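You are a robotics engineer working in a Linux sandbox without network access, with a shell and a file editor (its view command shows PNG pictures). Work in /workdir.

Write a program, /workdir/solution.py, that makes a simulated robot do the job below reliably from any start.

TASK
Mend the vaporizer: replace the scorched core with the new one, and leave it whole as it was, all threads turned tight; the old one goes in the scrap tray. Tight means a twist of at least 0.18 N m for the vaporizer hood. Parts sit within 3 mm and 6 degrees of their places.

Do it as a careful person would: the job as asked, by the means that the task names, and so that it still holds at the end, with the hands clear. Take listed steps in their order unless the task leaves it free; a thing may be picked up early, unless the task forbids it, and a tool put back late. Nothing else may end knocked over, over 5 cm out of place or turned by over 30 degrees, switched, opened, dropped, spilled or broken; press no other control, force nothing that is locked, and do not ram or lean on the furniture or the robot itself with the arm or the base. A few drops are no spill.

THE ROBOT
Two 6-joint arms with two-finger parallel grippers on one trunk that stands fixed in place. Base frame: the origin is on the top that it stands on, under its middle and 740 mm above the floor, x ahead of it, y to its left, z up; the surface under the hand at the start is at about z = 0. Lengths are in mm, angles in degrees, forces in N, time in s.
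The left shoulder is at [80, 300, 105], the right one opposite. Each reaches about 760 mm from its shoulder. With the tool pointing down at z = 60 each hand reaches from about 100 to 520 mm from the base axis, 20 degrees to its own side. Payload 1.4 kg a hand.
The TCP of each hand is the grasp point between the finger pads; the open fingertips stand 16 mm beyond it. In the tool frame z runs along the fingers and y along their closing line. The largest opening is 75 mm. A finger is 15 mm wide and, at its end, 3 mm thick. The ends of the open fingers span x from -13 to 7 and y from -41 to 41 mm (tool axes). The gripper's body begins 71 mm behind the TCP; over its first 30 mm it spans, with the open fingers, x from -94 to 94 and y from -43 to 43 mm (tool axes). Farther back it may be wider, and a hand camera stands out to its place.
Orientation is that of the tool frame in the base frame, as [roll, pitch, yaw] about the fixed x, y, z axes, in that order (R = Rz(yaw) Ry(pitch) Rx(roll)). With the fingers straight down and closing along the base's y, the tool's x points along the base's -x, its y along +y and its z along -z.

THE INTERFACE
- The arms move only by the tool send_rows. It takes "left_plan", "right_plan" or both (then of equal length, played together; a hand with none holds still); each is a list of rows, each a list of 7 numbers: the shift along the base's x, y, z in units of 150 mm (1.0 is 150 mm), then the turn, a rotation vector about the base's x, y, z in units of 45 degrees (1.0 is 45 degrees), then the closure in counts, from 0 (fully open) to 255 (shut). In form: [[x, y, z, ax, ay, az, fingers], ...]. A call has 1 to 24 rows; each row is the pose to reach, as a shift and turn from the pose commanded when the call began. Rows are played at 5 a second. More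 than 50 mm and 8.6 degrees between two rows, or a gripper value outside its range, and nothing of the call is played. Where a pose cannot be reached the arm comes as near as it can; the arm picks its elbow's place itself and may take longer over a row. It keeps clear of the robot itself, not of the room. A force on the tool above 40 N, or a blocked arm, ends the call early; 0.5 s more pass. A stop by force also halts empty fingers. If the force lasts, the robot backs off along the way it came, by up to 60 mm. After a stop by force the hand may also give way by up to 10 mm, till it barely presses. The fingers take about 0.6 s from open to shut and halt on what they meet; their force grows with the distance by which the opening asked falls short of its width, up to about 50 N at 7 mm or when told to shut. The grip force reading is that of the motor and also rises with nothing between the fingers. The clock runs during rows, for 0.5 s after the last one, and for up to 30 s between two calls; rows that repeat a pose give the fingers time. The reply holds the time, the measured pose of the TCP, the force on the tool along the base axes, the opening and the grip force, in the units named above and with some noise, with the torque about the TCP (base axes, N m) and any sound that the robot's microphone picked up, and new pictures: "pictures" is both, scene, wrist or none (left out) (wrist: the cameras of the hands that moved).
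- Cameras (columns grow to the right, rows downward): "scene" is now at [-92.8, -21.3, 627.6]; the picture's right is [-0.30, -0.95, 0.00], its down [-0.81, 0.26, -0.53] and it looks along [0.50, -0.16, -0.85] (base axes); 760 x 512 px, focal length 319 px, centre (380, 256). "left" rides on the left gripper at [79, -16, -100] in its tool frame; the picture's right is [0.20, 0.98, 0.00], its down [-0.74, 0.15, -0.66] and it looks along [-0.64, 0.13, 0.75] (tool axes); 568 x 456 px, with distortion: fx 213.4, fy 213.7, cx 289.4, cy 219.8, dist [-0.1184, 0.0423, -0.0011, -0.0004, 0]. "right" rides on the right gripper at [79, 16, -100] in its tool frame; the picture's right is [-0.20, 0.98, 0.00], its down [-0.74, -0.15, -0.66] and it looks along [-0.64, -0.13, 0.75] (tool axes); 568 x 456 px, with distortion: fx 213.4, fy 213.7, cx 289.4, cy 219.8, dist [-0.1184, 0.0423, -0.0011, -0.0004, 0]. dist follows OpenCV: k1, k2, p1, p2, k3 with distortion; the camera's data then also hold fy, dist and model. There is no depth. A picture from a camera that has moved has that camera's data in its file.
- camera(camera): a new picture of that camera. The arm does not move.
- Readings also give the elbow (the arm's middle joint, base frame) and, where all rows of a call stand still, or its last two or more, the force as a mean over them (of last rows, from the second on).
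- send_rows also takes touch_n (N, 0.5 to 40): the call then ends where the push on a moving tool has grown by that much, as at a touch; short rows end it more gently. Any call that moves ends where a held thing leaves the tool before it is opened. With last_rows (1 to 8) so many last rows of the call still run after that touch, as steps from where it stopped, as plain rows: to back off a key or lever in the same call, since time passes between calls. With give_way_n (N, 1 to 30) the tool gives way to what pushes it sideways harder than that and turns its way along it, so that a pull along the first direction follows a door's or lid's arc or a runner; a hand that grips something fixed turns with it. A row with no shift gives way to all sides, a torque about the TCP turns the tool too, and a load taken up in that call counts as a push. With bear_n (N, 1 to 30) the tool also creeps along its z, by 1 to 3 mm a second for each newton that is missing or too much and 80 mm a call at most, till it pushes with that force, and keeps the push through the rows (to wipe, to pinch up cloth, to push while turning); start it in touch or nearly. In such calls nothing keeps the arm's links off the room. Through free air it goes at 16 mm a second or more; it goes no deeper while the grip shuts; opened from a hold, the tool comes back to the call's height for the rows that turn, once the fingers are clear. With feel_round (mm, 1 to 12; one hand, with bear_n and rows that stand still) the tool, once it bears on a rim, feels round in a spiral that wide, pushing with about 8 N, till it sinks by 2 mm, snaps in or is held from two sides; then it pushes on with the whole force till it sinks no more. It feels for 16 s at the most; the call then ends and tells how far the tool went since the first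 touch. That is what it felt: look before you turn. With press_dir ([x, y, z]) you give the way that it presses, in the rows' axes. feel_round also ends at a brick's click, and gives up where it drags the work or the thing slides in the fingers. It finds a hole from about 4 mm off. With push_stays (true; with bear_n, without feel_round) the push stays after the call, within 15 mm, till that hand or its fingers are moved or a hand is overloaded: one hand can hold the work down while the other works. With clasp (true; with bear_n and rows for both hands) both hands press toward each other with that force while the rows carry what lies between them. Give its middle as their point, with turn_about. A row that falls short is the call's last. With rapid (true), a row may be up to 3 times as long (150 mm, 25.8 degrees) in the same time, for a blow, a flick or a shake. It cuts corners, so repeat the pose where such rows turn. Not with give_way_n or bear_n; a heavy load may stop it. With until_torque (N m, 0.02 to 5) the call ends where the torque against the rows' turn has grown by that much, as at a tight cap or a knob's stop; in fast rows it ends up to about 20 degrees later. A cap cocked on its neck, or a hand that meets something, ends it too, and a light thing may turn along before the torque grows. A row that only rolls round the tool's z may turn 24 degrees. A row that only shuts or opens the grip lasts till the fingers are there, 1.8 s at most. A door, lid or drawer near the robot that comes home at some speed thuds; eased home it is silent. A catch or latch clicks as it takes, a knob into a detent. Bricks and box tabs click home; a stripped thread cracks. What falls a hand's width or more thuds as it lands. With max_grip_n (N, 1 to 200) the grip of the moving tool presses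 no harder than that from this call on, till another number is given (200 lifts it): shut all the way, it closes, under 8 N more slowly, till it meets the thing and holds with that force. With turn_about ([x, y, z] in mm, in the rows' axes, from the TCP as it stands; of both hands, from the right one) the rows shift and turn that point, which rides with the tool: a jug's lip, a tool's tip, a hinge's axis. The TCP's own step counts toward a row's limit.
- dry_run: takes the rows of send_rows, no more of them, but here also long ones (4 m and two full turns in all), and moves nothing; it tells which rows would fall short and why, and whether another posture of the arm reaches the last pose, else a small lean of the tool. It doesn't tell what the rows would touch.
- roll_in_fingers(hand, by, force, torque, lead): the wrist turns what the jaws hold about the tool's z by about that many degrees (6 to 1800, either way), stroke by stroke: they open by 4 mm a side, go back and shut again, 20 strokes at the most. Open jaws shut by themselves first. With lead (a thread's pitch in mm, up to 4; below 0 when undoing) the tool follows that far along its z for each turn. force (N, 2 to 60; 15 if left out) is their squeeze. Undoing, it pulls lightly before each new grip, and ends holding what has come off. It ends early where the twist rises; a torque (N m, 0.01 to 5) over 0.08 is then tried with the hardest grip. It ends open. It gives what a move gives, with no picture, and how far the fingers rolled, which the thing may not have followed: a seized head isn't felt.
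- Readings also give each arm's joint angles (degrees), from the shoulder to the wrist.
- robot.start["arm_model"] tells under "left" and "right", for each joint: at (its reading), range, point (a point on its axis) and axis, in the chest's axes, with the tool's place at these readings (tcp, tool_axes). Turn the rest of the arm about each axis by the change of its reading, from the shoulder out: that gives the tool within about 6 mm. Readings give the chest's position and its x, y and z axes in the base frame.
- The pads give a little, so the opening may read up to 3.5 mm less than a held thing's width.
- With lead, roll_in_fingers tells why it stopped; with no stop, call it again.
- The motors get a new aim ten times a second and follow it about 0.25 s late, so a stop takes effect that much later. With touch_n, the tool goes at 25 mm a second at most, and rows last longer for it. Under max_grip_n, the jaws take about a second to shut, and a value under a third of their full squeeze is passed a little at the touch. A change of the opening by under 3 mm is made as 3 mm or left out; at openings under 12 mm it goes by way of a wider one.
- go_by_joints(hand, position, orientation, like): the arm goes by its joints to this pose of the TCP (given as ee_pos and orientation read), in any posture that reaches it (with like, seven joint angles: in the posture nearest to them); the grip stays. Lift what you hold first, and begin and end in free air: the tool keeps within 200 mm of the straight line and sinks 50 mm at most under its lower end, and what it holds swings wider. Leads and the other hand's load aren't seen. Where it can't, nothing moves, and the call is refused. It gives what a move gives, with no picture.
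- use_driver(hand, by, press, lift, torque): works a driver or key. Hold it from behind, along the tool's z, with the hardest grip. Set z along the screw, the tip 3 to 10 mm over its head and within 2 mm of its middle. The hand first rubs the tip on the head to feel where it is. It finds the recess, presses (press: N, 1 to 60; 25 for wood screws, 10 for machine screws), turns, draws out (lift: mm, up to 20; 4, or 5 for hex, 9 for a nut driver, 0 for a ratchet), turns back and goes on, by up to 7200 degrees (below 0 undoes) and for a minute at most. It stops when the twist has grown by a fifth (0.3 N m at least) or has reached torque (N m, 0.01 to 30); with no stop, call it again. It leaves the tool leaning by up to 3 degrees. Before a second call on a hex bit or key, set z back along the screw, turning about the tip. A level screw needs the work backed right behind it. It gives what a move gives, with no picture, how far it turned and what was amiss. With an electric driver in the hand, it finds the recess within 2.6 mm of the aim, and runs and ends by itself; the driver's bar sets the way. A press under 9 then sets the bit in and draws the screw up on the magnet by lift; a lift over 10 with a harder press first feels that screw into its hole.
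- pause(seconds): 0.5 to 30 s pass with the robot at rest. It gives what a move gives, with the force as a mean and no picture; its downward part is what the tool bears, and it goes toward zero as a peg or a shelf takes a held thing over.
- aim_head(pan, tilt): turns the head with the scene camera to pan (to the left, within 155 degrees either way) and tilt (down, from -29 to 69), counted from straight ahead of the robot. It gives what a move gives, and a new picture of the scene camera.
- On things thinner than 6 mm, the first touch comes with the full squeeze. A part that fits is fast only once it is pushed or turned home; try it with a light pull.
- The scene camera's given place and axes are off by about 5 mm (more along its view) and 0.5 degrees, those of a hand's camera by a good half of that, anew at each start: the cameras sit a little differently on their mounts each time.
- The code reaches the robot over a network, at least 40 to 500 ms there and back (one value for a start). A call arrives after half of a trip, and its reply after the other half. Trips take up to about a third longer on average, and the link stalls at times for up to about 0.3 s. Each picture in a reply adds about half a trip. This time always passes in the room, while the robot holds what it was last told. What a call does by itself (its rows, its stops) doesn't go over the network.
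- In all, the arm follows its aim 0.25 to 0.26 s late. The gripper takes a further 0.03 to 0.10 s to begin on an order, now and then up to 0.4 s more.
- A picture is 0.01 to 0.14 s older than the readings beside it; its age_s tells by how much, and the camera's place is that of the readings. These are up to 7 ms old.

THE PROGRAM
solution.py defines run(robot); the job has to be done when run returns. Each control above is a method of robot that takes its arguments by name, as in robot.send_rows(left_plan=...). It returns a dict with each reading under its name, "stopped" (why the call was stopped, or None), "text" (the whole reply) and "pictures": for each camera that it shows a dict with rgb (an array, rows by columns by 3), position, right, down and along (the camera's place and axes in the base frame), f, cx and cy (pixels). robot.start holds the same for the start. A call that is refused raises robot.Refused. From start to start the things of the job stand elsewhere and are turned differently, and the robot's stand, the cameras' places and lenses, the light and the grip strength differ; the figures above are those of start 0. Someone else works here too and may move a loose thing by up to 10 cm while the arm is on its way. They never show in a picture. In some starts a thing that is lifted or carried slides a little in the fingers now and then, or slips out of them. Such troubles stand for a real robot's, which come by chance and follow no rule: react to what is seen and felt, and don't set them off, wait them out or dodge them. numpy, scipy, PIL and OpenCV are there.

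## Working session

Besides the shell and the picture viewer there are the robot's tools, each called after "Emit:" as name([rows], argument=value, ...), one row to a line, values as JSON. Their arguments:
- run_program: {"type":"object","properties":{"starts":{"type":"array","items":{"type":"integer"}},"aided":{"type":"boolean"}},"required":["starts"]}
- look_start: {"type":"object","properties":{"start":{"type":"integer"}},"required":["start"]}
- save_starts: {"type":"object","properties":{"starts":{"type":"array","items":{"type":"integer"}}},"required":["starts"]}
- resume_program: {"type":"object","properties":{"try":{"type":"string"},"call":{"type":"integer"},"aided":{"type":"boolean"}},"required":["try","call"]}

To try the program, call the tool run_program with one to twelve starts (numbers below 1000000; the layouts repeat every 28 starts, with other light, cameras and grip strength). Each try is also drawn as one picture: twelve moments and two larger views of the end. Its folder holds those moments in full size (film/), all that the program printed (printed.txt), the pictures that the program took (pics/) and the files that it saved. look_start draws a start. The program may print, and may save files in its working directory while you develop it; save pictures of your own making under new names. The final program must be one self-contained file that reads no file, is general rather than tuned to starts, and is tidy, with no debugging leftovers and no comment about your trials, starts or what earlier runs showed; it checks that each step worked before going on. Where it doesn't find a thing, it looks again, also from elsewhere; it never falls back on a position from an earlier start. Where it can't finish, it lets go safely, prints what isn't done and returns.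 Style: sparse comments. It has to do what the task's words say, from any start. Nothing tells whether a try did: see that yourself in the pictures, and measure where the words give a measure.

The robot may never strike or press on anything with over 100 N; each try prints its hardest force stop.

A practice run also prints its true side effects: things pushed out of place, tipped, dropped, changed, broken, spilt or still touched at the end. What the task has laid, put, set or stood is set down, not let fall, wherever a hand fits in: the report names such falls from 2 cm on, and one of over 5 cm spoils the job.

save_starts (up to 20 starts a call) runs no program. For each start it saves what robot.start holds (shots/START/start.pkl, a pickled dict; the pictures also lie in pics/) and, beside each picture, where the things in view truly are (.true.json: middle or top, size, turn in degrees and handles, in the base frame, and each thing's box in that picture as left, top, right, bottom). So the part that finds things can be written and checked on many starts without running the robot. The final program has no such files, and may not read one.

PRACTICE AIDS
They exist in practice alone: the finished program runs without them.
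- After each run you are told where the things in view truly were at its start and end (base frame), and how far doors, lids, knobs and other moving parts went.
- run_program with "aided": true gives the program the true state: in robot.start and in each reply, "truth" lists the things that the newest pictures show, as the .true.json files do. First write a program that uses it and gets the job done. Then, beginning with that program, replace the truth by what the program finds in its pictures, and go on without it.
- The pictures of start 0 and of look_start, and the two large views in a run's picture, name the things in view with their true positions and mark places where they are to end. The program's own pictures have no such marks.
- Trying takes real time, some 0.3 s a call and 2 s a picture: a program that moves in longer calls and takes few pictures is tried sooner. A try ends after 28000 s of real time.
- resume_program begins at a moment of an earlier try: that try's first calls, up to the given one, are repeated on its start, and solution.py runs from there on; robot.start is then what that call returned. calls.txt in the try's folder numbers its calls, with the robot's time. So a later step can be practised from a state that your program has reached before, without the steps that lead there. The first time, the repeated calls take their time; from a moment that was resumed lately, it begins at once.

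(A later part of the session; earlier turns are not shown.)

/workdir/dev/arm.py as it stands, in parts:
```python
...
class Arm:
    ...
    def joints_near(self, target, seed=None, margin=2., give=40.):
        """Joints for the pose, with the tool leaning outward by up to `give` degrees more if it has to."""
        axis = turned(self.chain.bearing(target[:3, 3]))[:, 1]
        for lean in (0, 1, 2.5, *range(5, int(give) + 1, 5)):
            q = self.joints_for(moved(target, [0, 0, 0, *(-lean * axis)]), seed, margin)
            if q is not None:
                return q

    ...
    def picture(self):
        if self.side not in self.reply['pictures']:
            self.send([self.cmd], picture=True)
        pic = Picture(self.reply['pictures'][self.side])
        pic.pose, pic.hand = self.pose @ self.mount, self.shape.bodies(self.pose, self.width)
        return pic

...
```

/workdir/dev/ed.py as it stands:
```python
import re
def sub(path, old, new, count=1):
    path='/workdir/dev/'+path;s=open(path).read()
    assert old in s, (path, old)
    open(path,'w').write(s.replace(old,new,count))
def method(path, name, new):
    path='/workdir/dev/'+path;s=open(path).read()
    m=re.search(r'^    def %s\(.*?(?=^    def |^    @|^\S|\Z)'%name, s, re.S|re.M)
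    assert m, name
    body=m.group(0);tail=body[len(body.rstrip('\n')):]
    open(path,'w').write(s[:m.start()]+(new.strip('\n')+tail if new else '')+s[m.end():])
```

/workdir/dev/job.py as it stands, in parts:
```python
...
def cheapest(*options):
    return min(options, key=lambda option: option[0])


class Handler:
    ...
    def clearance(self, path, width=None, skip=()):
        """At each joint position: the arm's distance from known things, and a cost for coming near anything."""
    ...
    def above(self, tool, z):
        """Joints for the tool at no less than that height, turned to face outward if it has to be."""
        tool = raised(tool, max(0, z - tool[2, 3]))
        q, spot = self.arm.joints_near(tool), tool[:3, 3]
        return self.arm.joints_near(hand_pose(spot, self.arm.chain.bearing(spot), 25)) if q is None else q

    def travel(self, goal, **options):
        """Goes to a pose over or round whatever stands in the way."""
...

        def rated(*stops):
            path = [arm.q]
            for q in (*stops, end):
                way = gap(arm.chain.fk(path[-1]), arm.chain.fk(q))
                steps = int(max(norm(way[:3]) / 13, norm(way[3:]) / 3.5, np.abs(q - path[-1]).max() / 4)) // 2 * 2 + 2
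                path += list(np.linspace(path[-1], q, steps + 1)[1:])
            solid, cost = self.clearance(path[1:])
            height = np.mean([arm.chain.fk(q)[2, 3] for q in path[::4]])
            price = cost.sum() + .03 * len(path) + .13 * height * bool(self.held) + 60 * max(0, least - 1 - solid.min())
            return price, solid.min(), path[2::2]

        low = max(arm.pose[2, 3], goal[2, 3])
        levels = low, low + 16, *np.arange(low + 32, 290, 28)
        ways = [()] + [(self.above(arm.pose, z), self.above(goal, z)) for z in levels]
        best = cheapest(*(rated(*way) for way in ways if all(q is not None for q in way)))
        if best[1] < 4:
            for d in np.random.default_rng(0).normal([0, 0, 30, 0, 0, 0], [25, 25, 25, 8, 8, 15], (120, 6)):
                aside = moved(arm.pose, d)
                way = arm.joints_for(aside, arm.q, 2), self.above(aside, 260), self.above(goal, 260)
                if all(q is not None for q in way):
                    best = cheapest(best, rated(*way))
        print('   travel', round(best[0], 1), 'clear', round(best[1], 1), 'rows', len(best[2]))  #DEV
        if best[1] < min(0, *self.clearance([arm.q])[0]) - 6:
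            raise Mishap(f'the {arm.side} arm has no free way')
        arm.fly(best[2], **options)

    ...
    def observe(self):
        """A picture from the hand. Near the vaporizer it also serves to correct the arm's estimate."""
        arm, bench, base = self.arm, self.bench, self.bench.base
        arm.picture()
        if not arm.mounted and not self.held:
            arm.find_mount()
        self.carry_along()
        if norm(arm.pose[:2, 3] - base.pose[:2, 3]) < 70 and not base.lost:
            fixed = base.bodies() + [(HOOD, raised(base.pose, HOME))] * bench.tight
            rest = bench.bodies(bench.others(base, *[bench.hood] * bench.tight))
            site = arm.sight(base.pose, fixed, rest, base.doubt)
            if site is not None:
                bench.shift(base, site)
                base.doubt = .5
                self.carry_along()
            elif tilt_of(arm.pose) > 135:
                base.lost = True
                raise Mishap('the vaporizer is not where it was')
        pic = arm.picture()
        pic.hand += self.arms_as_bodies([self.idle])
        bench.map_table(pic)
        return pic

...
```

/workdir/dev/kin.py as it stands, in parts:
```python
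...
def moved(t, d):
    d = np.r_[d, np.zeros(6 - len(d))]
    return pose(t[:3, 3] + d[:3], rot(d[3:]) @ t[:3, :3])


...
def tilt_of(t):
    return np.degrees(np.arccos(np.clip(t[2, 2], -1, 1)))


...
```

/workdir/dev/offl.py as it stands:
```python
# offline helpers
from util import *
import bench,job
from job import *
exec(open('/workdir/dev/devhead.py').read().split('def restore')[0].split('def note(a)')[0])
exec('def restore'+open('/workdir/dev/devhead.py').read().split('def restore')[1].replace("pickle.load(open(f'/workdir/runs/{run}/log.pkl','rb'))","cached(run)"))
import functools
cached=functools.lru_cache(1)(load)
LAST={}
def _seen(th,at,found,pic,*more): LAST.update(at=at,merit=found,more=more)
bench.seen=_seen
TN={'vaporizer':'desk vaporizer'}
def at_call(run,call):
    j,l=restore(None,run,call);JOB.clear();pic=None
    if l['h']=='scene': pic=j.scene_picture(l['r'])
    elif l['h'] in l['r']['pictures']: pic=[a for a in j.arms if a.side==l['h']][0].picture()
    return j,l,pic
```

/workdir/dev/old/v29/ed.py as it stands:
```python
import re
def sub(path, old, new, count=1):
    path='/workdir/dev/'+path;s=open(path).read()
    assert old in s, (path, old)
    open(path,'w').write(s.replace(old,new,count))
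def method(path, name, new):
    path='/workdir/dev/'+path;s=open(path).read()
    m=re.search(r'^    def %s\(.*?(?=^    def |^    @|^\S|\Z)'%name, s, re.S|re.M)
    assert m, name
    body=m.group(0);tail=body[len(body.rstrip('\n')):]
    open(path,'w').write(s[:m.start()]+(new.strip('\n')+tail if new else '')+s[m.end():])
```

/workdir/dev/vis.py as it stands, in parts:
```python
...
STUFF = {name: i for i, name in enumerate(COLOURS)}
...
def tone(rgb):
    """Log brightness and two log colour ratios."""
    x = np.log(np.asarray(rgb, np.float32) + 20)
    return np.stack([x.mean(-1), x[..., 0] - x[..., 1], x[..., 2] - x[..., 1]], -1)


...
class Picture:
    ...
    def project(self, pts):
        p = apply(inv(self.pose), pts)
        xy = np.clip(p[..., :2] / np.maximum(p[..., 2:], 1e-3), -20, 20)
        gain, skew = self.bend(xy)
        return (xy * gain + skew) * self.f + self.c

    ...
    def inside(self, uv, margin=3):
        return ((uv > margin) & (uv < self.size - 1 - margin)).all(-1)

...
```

View /workdir/tmp/a.png

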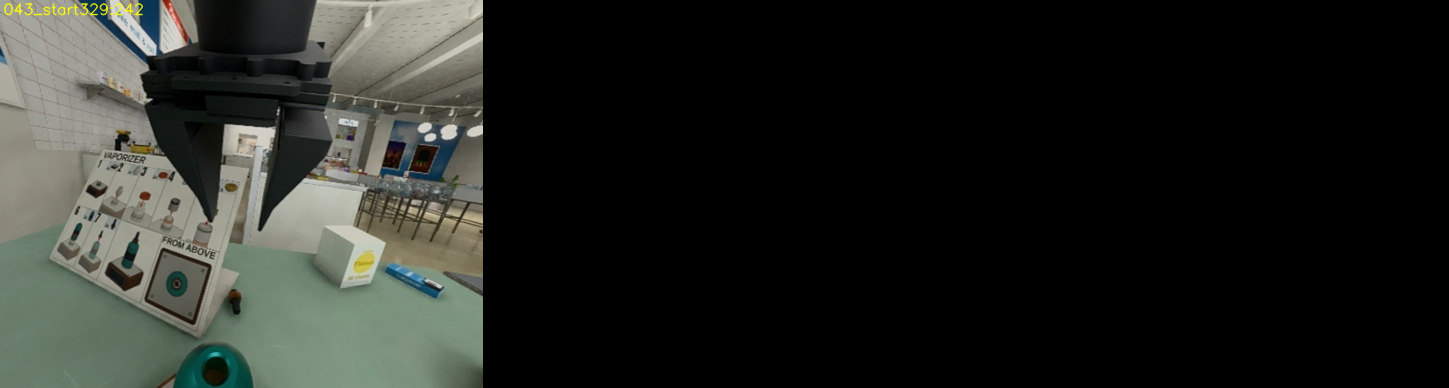

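```bash
cd /workdir/dev; cat > /workdir/tmp/e44.py <<'E'
from ed import *
sub('job.py','''        arm.picture()
        if not arm.mounted and not self.held:''','''        pic = arm.picture()
        if not arm.mounted and not self.held:''')
sub('job.py','elif tilt_of(arm.pose) > 135:','elif tilt_of(arm.pose) > 135 and pic.inside(pic.project(base.centre)):')
sub('job.py','''        def rated(*stops):
            path = [arm.q]
''','''        def rated(*stops):
            if any(q is None for q in stops):
                return np.inf, None, None
            path = [arm.q]
''')
sub('job.py','''        ways = [()] + [(self.above(arm.pose, z), self.above(goal, z)) for z in levels]
        best = cheapest(*(rated(*way) for way in ways if all(q is not None for q in way)))
''','''        best = cheapest(rated(), *(rated(self.above(arm.pose, z), self.above(goal, z)) for z in levels))
        if best[0] > 45:
            for d in [0, 60, 25], [0, -60, 25], [-60, 0, 25]:
                best = cheapest(best, rated(*(arm.joints_near(moved(t, d)) for t in (arm.pose, goal))))
''')
sub('job.py','''                if all(q is not None for q in way):
                    best = cheapest(best, rated(*way))
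''','''                best = cheapest(best, rated(*way))
''')
E
/workdir/py /workdir/tmp/e44.py; cat > /workdir/tmp/t5.py <<'E'
from offl import *
for a_ in sys.argv[1:]:
    run,c=a_.split(':');c=int(c);goal=cached(run)[1][c]['pose'];j,l,pic=at_call(run,c);a=j.arm
    a.fly=lambda path,**k: print('   path cost',j.clearance(path)[1].round())
    print(a_);j.travel(goal)
E
cd ..; ./py tmp/t5.py 043_start329:279 043_start329:284 042_start301:8; sed -n '/def travel/,/arm.fly/p' dev/job.py
```

```text
MOVED leaflet [515.0, 480.0, 133.0] [522.0, 484.0, 133.0] -106.0 -105.0
043_start329:279
   travel 26.5 clear 21.9 rows 18
   path cost [0. 0. 0. 0. 0. 0. 0. 0. 0. 0. 0. 0. 0. 0. 0. 1. 4. 9.]
MOVED leaflet [525.0, 494.0, 133.0] [515.0, 480.0, 133.0] -105.0 -106.0
MOVED leaflet [515.0, 480.0, 133.0] [522.0, 484.0, 133.0] -106.0 -105.0
MOVED leaflet [525.0, 494.0, 133.0] [509.0, 495.0, 133.0] -105.0 -109.0
043_start329:284
   travel 26.5 clear 20.2 rows 25
   path cost [3. 0. 0. 0. 0. 0. 0. 0. 0. 0. 0. 0. 0. 0. 0. 0. 0. 0. 0. 0. 0. 0. 0. 0. 0.]
MOVED leaflet [509.0, 495.0, 133.0] [515.0, 480.0, 133.0] -109.0 -106.0
042_start301:8
   travel 108.8 clear 18.4 rows 15
   path cost [ 9.  5.  0.  0.  0.  0.  1.  1.  2.  1.  1.  1.  6. 13. 16.]
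    def travel(self, goal, **options):
        """Goes to a pose over or round whatever stands in the way."""
        arm, end = self.arm, self.arm.joints_near(goal)
        if end is None:
            raise Mishap(f'the {arm.side} arm cannot reach {goal[:3, 3].round()}')
        least = min(4, *self.clearance([arm.q, end])[0])

        def rated(*stops):
            if any(q is None for q in stops):
                return np.inf, None, None
            path = [arm.q]
            for q in (*stops, end):
                way = gap(arm.chain.fk(path[-1]), arm.chain.fk(q))
                steps = int(max(norm(way[:3]) / 13, norm(way[3:]) / 3.5, np.abs(q - path[-1]).max() / 4)) // 2 * 2 + 2
                path += list(np.linspace(path[-1], q, steps + 1)[1:])
            solid, cost = self.clearance(path[1:])
            height = np.mean([arm.chain.fk(q)[2, 3] for q in path[::4]])
            price = cost.sum() + .03 * len(path) + .13 * height * bool(self.held) + 60 * max(0, least - 1 - solid.min())
            return price, solid.min(), path[2::2]

        low = max(arm.pose[2, 3], goal[2, 3])
        levels = low, low + 16, *np.arange(low + 32, 290, 28)
        best = cheapest(rated(), *(rated(self.above(arm.pose, z), self.above(goal, z)) for z in levels))
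        if best[0] > 45:
            for d in [0, 60, 25], [0, -60, 25], [-60, 0, 25]:
                best = cheapest(best, rated(*(arm.joints_near(moved(t, d)) for t in (arm.pose, goal))))
        if best[1] < 4:
            for d in np.random.default_rng(0).normal([0, 0, 30, 0, 0, 0], [25, 25, 25, 8, 8, 15], (120, 6)):
                aside = moved(arm.pose, d)
                way = arm.joints_for(aside, arm.q, 2), self.above(aside, 260), self.above(goal, 260)
                best = cheapest(best, rated(*way))
        print('   travel', round(best[0], 1), 'clear', round(best[1], 1), 'rows', len(best[2]))  #DEV
        if best[1] < min(0, *self.clearance([arm.q])[0]) - 6:
            raise Mishap(f'the {arm.side} arm has no free way')
        arm.fly(best[2], **options)
```

```bash
cd /workdir/dev; python3 final.py; mkdir -p old/v44; cp kin.py vis.py shapes.py arm.py bench.py job.py ../solution.py old/v44/
```

```text
once: run
1856 lines; long: []
```

Emit:
run_program(starts=[312,313,314,315,316,317,318,319,320,321,322,323])

```text
start 312: the program ran to its end; ended at 632 s after 238 calls; force stops 0; side effects: none; picture: runs/044_start312/film.png
truly, at the start (base frame, mm): desk vaporizer middle [182.0, -177.0, 38.0], turned -78.0 degrees; new core middle [315.0, -31.0, 20.0], turned -176.0 degrees; mouthpiece middle [182.0, -177.0, 173.0], turned -78.0 degrees; vaporizer hood middle [182.0, -177.0, 110.0], turned -78.0 degrees; scrap tray inside top [230.0, -413.0, 4.0], turned -77.0 degrees; leaflet middle [529.0, 182.0, 133.0], turned -78.0 degrees; scrap tray middle [230.0, -413.0, 11.0], turned -77.0 degrees; tissue box middle [620.0, -380.0, 63.0], turned -71.0 degrees; vape box middle [620.0, -590.0, 11.0], turned -56.0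 degrees
truly, at the end (base frame, mm): desk vaporizer middle [178.0, -176.0, 38.0], turned -81.0 degrees; mouthpiece middle [178.0, -176.0, 173.0], turned -57.0 degrees; vaporizer hood middle [178.0, -176.0, 110.0], turned -56.0 degrees; scorched core middle [231.0, -413.0, 24.0], turned -158.0 degrees; scrap tray inside top [230.0, -413.0, 4.0], turned -77.0 degrees; leaflet middle [529.0, 182.0, 133.0], turned -78.0 degrees; scrap tray middle [230.0, -413.0, 11.0], turned -77.0 degrees; tissue box middle [620.0, -380.0, 63.0], turned -71.0 degrees

start 313: the program ran to its end; ended at 633 s after 223 calls; force stops 0; side effects: none; picture: runs/044_start313/film.png
truly, at the start (base frame, mm): desk vaporizer middle [247.0, -109.0, 38.0], turned -145.0 degrees; new core middle [405.0, -88.0, 20.0], turned -81.0 degrees; mouthpiece middle [247.0, -109.0, 173.0], turned -145.0 degrees; vaporizer hood middle [247.0, -109.0, 110.0], turned -145.0 degrees; scrap tray inside top [414.0, -356.0, 4.0], turned -108.0 degrees; scrap tray middle [414.0, -356.0, 11.0], turned -108.0 degrees; tissue box middle [670.0, -330.0, 63.0], turned -71.0 degrees; leaflet middle [585.0, 61.0, 133.0], turned -89.0 degrees; vape box middle [670.0, -540.0, 11.0], turned -56.0 degrees
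truly, at the end (base frame, mm): desk vaporizer middle [247.0, -109.0, 38.0], turned -145.0 degrees; mouthpiece middle [247.0, -109.0, 173.0], turned -145.0 degrees; vaporizer hood middle [247.0, -109.0, 110.0], turned -102.0 degrees; scorched core middle [413.0, -356.0, 24.0], turned 160.0 degrees; scrap tray inside top [414.0, -356.0, 4.0], turned -108.0 degrees; leaflet middle [585.0, 61.0, 133.0], turned -89.0 degrees; scrap tray middle [414.0, -356.0, 11.0], turned -108.0 degrees

start 314: the program ran to its end; ended at 591 s after 222 calls; force stops 0; side effects: none; picture: runs/044_start314/film.png
truly, at the start (base frame, mm): desk vaporizer middle [243.0, -171.0, 38.0], turned -132.0 degrees; mouthpiece middle [243.0, -171.0, 173.0], turned -132.0 degrees; vaporizer hood middle [243.0, -171.0, 110.0], turned -132.0 degrees; scrap tray inside top [464.0, -513.0, 4.0], turned -116.0 degrees; leaflet middle [495.0, 186.0, 133.0], turned -75.0 degrees; scrap tray middle [464.0, -513.0, 11.0], turned -116.0 degrees; tissue box middle [670.0, -430.0, 63.0], turned -71.0 degrees
truly, at the end (base frame, mm): desk vaporizer middle [243.0, -171.0, 38.0], turned -132.0 degrees; mouthpiece middle [242.0, -171.0, 173.0], turned -131.0 degrees; vaporizer hood middle [243.0, -171.0, 110.0], turned -102.0 degrees; scorched core middle [469.0, -511.0, 24.0], turned 162.0 degrees; scrap tray inside top [464.0, -513.0, 4.0], turned -116.0 degrees; leaflet middle [495.0, 186.0, 133.0], turned -75.0 degrees; scrap tray middle [464.0, -513.0, 11.0], turned -116.0 degrees

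start 315: the program ran to its end; ended at 977 s after 339 calls; force stops 0; side effects: none; picture: runs/044_start315/film.png
truly, at the start (base frame, mm): desk vaporizer middle [305.0, -177.0, 38.0], turned 9.0 degrees; new core middle [468.0, -396.0, 20.0], turned 54.0 degrees; mouthpiece middle [305.0, -177.0, 173.0], turned 9.0 degrees; vaporizer hood middle [305.0, -177.0, 110.0], turned 9.0 degrees; scrap tray inside top [541.0, -284.0, 4.0], turned 132.0 degrees; scrap tray middle [541.0, -284.0, 11.0], turned 132.0 degrees; leaflet middle [457.0, 68.0, 133.0], turned -49.0 degrees; tissue box middle [778.0, -184.0, 63.0], turned -26.0 degrees
truly, at the end (base frame, mm): desk vaporizer middle [305.0, -177.0, 38.0], turned 9.0 degrees; mouthpiece middle [306.0, -177.0, 173.0], turned 11.0 degrees; vaporizer hood middle [305.0, -177.0, 110.0], turned 40.0 degrees; scorched core middle [538.0, -284.0, 24.0], turned -15.0 degrees; scrap tray inside top [541.0, -284.0, 4.0], turned 132.0 degrees; leaflet middle [457.0, 68.0, 133.0], turned -49.0 degrees; scrap tray middle [541.0, -284.0, 11.0], turned 132.0 degrees

start 316: the program ran to its end; ended at 596 s after 231 calls; force stops 0; side effects: none; picture: runs/044_start316/film.png
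truly, at the start (base frame, mm): desk vaporizer middle [281.0, -132.0, 38.0], turned -93.0 degrees; new core middle [404.0, -218.0, 20.0], turned -66.0 degrees; mouthpiece middle [281.0, -132.0, 173.0], turned -93.0 degrees; vaporizer hood middle [281.0, -132.0, 110.0], turned -93.0 degrees; scrap tray inside top [457.0, -376.0, 4.0], turned -104.0 degrees; scrap tray middle [457.0, -376.0, 11.0], turned -104.0 degrees; tissue box middle [670.0, -330.0, 63.0], turned -71.0 degrees; leaflet middle [610.0, 51.0, 133.0], turned -97.0 degrees; vape box middle [670.0, -540.0, 11.0], turned -56.0 degrees
truly, at the end (base frame, mm): desk vaporizer middle [281.0, -132.0, 38.0], turned -93.0 degrees; mouthpiece middle [281.0, -133.0, 173.0], turned -93.0 degrees; vaporizer hood middle [281.0, -132.0, 110.0], turned -62.0 degrees; scorched core middle [457.0, -376.0, 24.0], turned -141.0 degrees; scrap tray inside top [457.0, -376.0, 4.0], turned -104.0 degrees; leaflet middle [610.0, 51.0, 133.0], turned -97.0 degrees; scrap tray middle [457.0, -376.0, 11.0], turned -104.0 degrees

start 317: the program ran to its end; ended at 583 s after 218 calls; force stops 0; side effects: none; picture: runs/044_start317/film.png
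truly, at the start (base frame, mm): desk vaporizer middle [305.0, -175.0, 38.0], turned -148.0 degrees; new core middle [394.0, -336.0, 20.0], turned -81.0 degrees; mouthpiece middle [305.0, -175.0, 173.0], turned -148.0 degrees; vaporizer hood middle [305.0, -175.0, 110.0], turned -148.0 degrees; scrap tray inside top [341.0, -503.0, 4.0], turned 113.0 degrees; scrap tray middle [341.0, -503.0, 11.0], turned 113.0 degrees; leaflet middle [605.0, -122.0, 133.0], turned -84.0 degrees; tissue box middle [670.0, -530.0, 63.0], turned -71.0 degrees
truly, at the end (base frame, mm): desk vaporizer middle [305.0, -175.0, 38.0], turned -148.0 degrees; mouthpiece middle [305.0, -176.0, 173.0], turned -147.0 degrees; vaporizer hood middle [305.0, -175.0, 110.0], turned -124.0 degrees; scorched core middle [342.0, -503.0, 24.0], turned 148.0 degrees; scrap tray inside top [341.0, -503.0, 4.0], turned 113.0 degrees; scrap tray middle [341.0, -503.0, 11.0], turned 113.0 degrees

start 318: the program ran to its end; ended at 625 s after 216 calls; force stops 0; side effects: none; picture: runs/044_start318/film.png
truly, at the start (base frame, mm): desk vaporizer middle [217.0, 198.0, 38.0], turned -86.0 degrees; new core middle [404.0, -52.0, 20.0], turned 82.0 degrees; mouthpiece middle [217.0, 198.0, 173.0], turned -86.0 degrees; vaporizer hood middle [217.0, 198.0, 110.0], turned -86.0 degrees; scrap tray inside top [439.0, -228.0, 4.0], turned -87.0 degrees; scrap tray middle [439.0, -228.0, 11.0], turned -87.0 degrees; leaflet middle [599.0, 279.0, 133.0], turned -87.0 degrees; vape box middle [670.0, -340.0, 11.0], turned -56.0 degrees; tissue box middle [670.0, -130.0, 63.0], turned -71.0 degrees
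truly, at the end (base frame, mm): desk vaporizer middle [217.0, 200.0, 38.0], turned -87.0 degrees; mouthpiece middle [216.0, 200.0, 173.0], turned -84.0 degrees; vaporizer hood middle [217.0, 200.0, 110.0], turned -62.0 degrees; scorched core middle [447.0, -235.0, 24.0], turned -146.0 degrees; scrap tray inside top [439.0, -228.0, 4.0], turned -87.0 degrees; scrap tray middle [439.0, -228.0, 11.0], turned -87.0 degrees; leaflet middle [599.0, 279.0, 133.0], turned -87.0 degrees

start 319: the program ran to its end; ended at 668 s after 221 calls; force stops 0; side effects: none; picture: runs/044_start319/film.png
truly, at the start (base frame, mm): desk vaporizer middle [293.0, -172.0, 38.0], turned -41.0 degrees; new core middle [274.0, -307.0, 20.0], turned -104.0 degrees; mouthpiece middle [293.0, -172.0, 173.0], turned -41.0 degrees; vaporizer hood middle [293.0, -172.0, 110.0], turned -41.0 degrees; scrap tray inside top [344.0, -490.0, 4.0], turned 53.0 degrees; scrap tray middle [344.0, -490.0, 11.0], turned 53.0 degrees; leaflet middle [590.0, 15.0, 133.0], turned -94.0 degrees; tissue box middle [670.0, -530.0, 63.0], turned -71.0 degrees
truly, at the end (base frame, mm): desk vaporizer middle [293.0, -172.0, 38.0], turned -41.0 degrees; mouthpiece middle [293.0, -172.0, 173.0], turned -43.0 degrees; vaporizer hood middle [293.0, -172.0, 110.0], turned -27.0 degrees; scorched core middle [345.0, -491.0, 24.0], turned -104.0 degrees; scrap tray inside top [344.0, -490.0, 4.0], turned 53.0 degrees; scrap tray middle [344.0, -490.0, 11.0], turned 53.0 degrees; leaflet middle [590.0, 15.0, 133.0], turned -94.0 degrees

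start 320: the program ran to its end; ended at 720 s after 233 calls; force stops 0; side effects: none; picture: runs/044_start320/film.png
truly, at the start (base frame, mm): desk vaporizer middle [283.0, -93.0, 38.0], turned -109.0 degrees; new core middle [184.0, -340.0, 20.0], turned -18.0 degrees; mouthpiece middle [283.0, -93.0, 173.0], turned -109.0 degrees; vaporizer hood middle [283.0, -93.0, 110.0], turned -109.0 degrees; scrap tray inside top [405.0, -281.0, 4.0], turned -85.0 degrees; scrap tray middle [405.0, -281.0, 11.0], turned -85.0 degrees; leaflet middle [537.0, 283.0, 133.0], turned -83.0 degrees; tissue box middle [670.0, -330.0, 63.0], turned -71.0 degrees; vape box middle [670.0, -540.0, 11.0], turned -56.0 degrees
truly, at the end (base frame, mm): desk vaporizer middle [283.0, -93.0, 38.0], turned -109.0 degrees; mouthpiece middle [283.0, -92.0, 173.0], turned -110.0 degrees; vaporizer hood middle [283.0, -93.0, 110.0], turned -80.0 degrees; scorched core middle [406.0, -281.0, 24.0], turned -149.0 degrees; scrap tray inside top [405.0, -281.0, 4.0], turned -85.0 degrees; leaflet middle [537.0, 283.0, 133.0], turned -83.0 degrees; scrap tray middle [405.0, -281.0, 11.0], turned -85.0 degrees

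start 321: the program ran to its end; ended at 767 s after 270 calls; force stops 0; side effects: none; picture: runs/044_start321/film.png
truly, at the start (base frame, mm): desk vaporizer middle [317.0, -137.0, 38.0], turned -51.0 degrees; new core middle [268.0, -311.0, 20.0], turned -159.0 degrees; mouthpiece middle [317.0, -137.0, 173.0], turned -51.0 degrees; vaporizer hood middle [317.0, -137.0, 110.0], turned -51.0 degrees; scrap tray inside top [487.0, -389.0, 4.0], turned -97.0 degrees; scrap tray middle [487.0, -389.0, 11.0], turned -97.0 degrees; leaflet middle [519.0, 208.0, 133.0], turned -70.0 degrees; tissue box middle [670.0, -330.0, 63.0], turned -71.0 degrees; vape box middle [670.0, -540.0, 11.0], turned -56.0 degrees
truly, at the end (base frame, mm): desk vaporizer middle [317.0, -137.0, 38.0], turned -51.0 degrees; mouthpiece middle [316.0, -137.0, 173.0], turned -50.0 degrees; vaporizer hood middle [317.0, -137.0, 110.0], turned -9.0 degrees; scorched core middle [492.0, -389.0, 24.0], turned -93.0 degrees; scrap tray inside top [487.0, -389.0, 4.0], turned -97.0 degrees; leaflet middle [519.0, 208.0, 133.0], turned -70.0 degrees; scrap tray middle [487.0, -389.0, 11.0], turned -97.0 degrees

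start 322: the program ran to its end; ended at 600 s after 211 calls; force stops 0; side effects: none; picture: runs/044_start322/film.png
truly, at the start (base frame, mm): desk vaporizer middle [246.0, -144.0, 38.0], turned -121.0 degrees; new core middle [453.0, -217.0, 20.0], turned -177.0 degrees; mouthpiece middle [246.0, -145.0, 173.0], turned -121.0 degrees; vaporizer hood middle [246.0, -144.0, 110.0], turned -121.0 degrees; scrap tray inside top [328.0, -433.0, 4.0], turned -153.0 degrees; scrap tray middle [328.0, -433.0, 11.0], turned -153.0 degrees; leaflet middle [554.0, 45.0, 133.0], turned -87.0 degrees; tissue box middle [670.0, -430.0, 63.0], turned -71.0 degrees
truly, at the end (base frame, mm): desk vaporizer middle [245.0, -144.0, 38.0], turned -121.0 degrees; mouthpiece middle [245.0, -145.0, 173.0], turned -121.0 degrees; vaporizer hood middle [245.0, -144.0, 110.0], turned -97.0 degrees; scorched core middle [328.0, -433.0, 24.0], turned 172.0 degrees; scrap tray inside top [328.0, -433.0, 4.0], turned -153.0 degrees; scrap tray middle [328.0, -433.0, 11.0], turned -153.0 degrees; leaflet middle [554.0, 45.0, 133.0], turned -87.0 degrees

start 323: the program ran to its end; ended at 663 s after 246 calls; force stops 0; side effects: none; picture: runs/044_start323/film.png
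truly, at the start (base frame, mm): desk vaporizer middle [341.0, -91.0, 38.0], turned -69.0 degrees; new core middle [256.0, -299.0, 20.0], turned 89.0 degrees; mouthpiece middle [341.0, -91.0, 173.0], turned -69.0 degrees; vaporizer hood middle [341.0, -91.0, 110.0], turned -69.0 degrees; scrap tray inside top [426.0, -326.0, 4.0], turned -89.0 degrees; scrap tray middle [426.0, -326.0, 11.0], turned -89.0 degrees; leaflet middle [566.0, 297.0, 133.0], turned -91.0 degrees; tissue box middle [670.0, -330.0, 63.0], turned -71.0 degrees; vape box middle [670.0, -540.0, 11.0], turned -56.0 degrees
truly, at the end (base frame, mm): desk vaporizer middle [341.0, -91.0, 38.0], turned -69.0 degrees; mouthpiece middle [340.0, -91.0, 173.0], turned -74.0 degrees; vaporizer hood middle [341.0, -91.0, 110.0], turned -43.0 degrees; scorched core middle [428.0, -322.0, 23.0], turned 83.0 degrees; scrap tray inside top [426.0, -327.0, 4.0], turned -89.0 degrees; leaflet middle [566.0, 297.0, 133.0], turned -91.0 degrees; scrap tray middle [426.0, -327.0, 11.0], turned -89.0 degrees
```

```bash
cd /workdir; cat > tmp/stack.py <<'E'
import sys,cv2,numpy as np,glob
from vis import tone,likeness,STUFF
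ims=[]
for d in sorted(glob.glob(f'/workdir/runs/{sys.argv[1]}*')):
    F=[f for f in sorted(glob.glob(d+'/pics/*.png')) if 'scene' not in f]
    for f in F[::-1]:
        im=cv2.imread(f)[60:300,170:410];t=tone(im[...,::-1])
        gold=((t[...,2]<-.8)&(t[...,1]>.02)&(t[...,1]<.36));teal=(t[...,1]<-.8)
        if gold[60:220,70:170].sum()>1100 and teal[120:,60:180].sum()<600: break
    im=cv2.resize(im[::-1,::-1],(360,360),interpolation=cv2.INTER_CUBIC);cv2.putText(im,d[-3:]+' '+f.split('/')[-1][:3],(5,20),0,.7,(0,255,255),2);ims.append(im)
cv2.imwrite('/workdir/tmp/a.png',np.vstack([np.hstack(ims[i:i+4]) for i in range(0,len(ims),4)]))
E
./py tmp/stack.py 044; cat > tmp/sheet.py <<'E'
import sys,cv2,numpy as np,glob
ims=[]
for f in sorted(glob.glob(f'/workdir/runs/{sys.argv[1]}/pics/*.png'))[3:]:
    n=int(f.split('/')[-1][:3])
    if not int(sys.argv[3])<=n<=int(sys.argv[4]): continue
    im=cv2.imread(f)
    if 'scene' not in f: im=im[20:340,130:450][::-1,::-1]
    im=cv2.resize(im,(125,125),interpolation=cv2.INTER_AREA);cv2.putText(im,str(n),(2,12),0,.45,(0,255,255),1);ims.append(im)
while len(ims)%12: ims.append(ims[0]*0)
cv2.imwrite('/workdir/tmp/'+sys.argv[2],np.vstack([np.hstack(ims[i:i+12]) for i in range(0,len(ims),12)]))
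E
python3 tmp/sheet.py 044_start315 b.png 0 999; wc -c runs/044*/printed.txt | tail -13
```

```text
0 runs/044_start312/printed.txt
0 runs/044_start313/printed.txt
0 runs/044_start314/printed.txt
0 runs/044_start315/printed.txt
0 runs/044_start316/printed.txt
0 runs/044_start317/printed.txt
0 runs/044_start318/printed.txt
0 runs/044_start319/printed.txt
0 runs/044_start320/printed.txt
0 runs/044_start321/printed.txt
0 runs/044_start322/printed.txt
0 runs/044_start323/printed.txt
0 total
```

View /workdir/tmp/a.png

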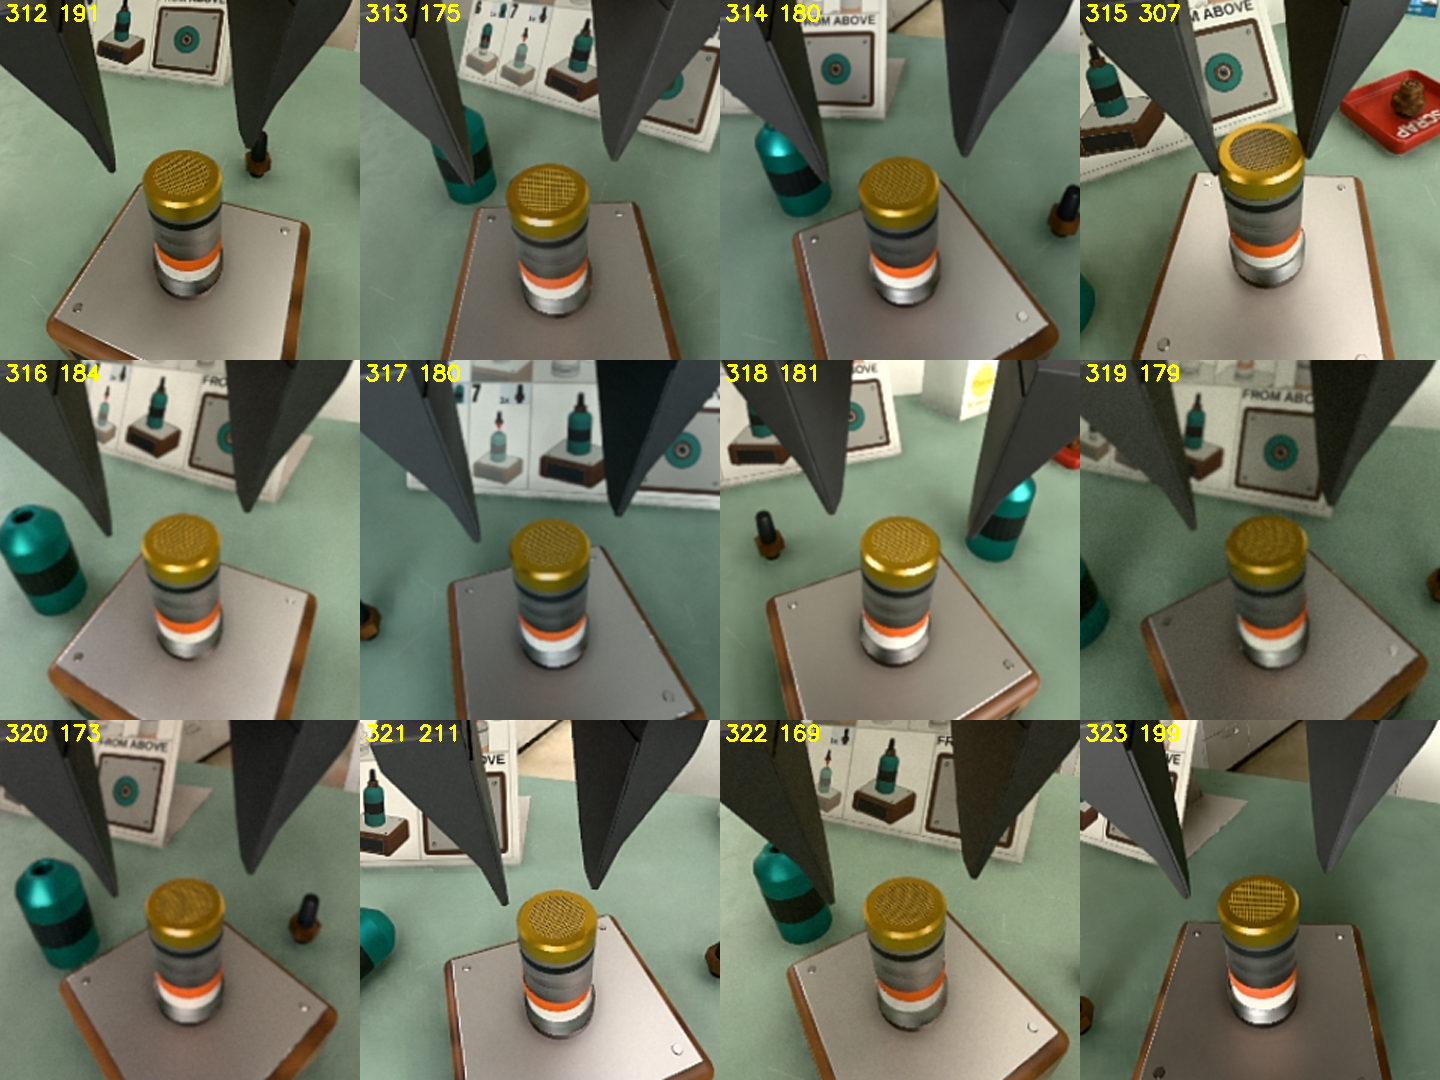

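View /workdir/tmp/b.png

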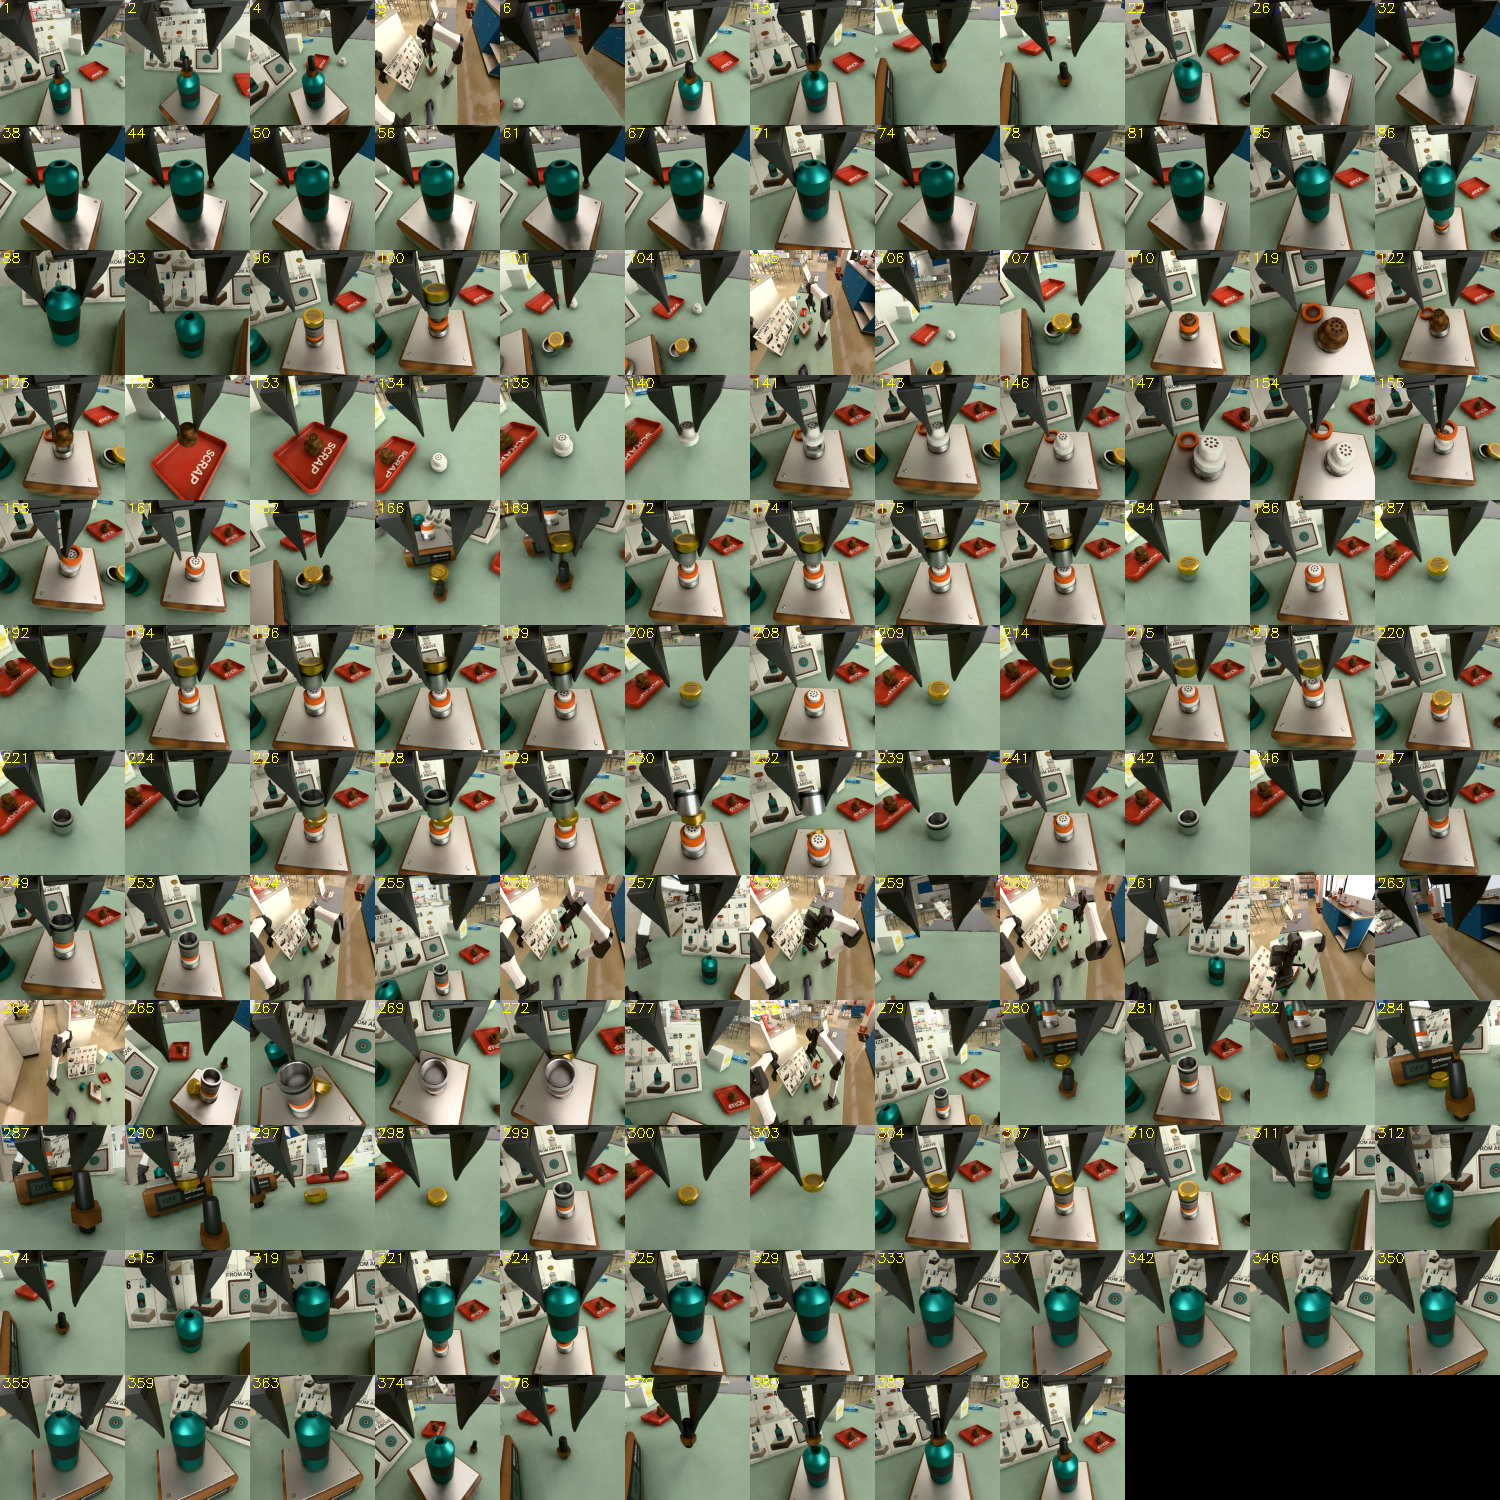

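```bash
cd /workdir && cmp solution.py dev/old/v44/solution.py && echo same && ls && ls tries 2>/dev/null | tail -20; cat tmp/sheet.py
```

```text
same
__pycache__
dev
pics
py
runs
shots
solution.py
start0
tmp
import sys,cv2,numpy as np,glob
ims=[]
for f in sorted(glob.glob(f'/workdir/runs/{sys.argv[1]}/pics/*.png'))[3:]:
    n=int(f.split('/')[-1][:3])
    if not int(sys.argv[3])<=n<=int(sys.argv[4]): continue
    im=cv2.imread(f)
    if 'scene' not in f: im=im[20:340,130:450][::-1,::-1]
    im=cv2.resize(im,(125,125),interpolation=cv2.INTER_AREA);cv2.putText(im,str(n),(2,12),0,.45,(0,255,255),1);ims.append(im)
while len(ims)%12: ims.append(ims[0]*0)
cv2.imwrite('/workdir/tmp/'+sys.argv[2],np.vstack([np.hstack(ims[i:i+12]) for i in range(0,len(ims),12)]))
```

```bash
cd /workdir && python3 tmp/sheet.py 044_start321 b321.png 0 999; python3 tmp/sheet.py 044_start323 b323.png 0 999; python3 tmp/sheet.py 044_start312 b312.png 0 999; ls runs/044_start321; for s in 312 313 314 315 316 317 318 319 320 321 322 323; do echo $s $(wc -l < runs/044_start$s/calls.txt) $(tail -1 runs/044_start$s/calls.txt | cut -c1-80); done
```

```text
calls.txt
film
film.png
pics
printed.txt
solution.py
312 238 238 632.1 s send_rows
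313 223 223 633.4 s send_rows
314 222 222 591.1 s send_rows
315 339 339 977.0 s send_rows
316 231 231 595.7 s send_rows
317 218 218 583.4 s send_rows
318 216 216 625.3 s send_rows
319 221 221 667.4 s send_rows
320 233 233 720.1 s send_rows
321 270 270 766.5 s send_rows
322 211 211 600.0 s send_rows
323 246 246 662.9 s send_rows
```

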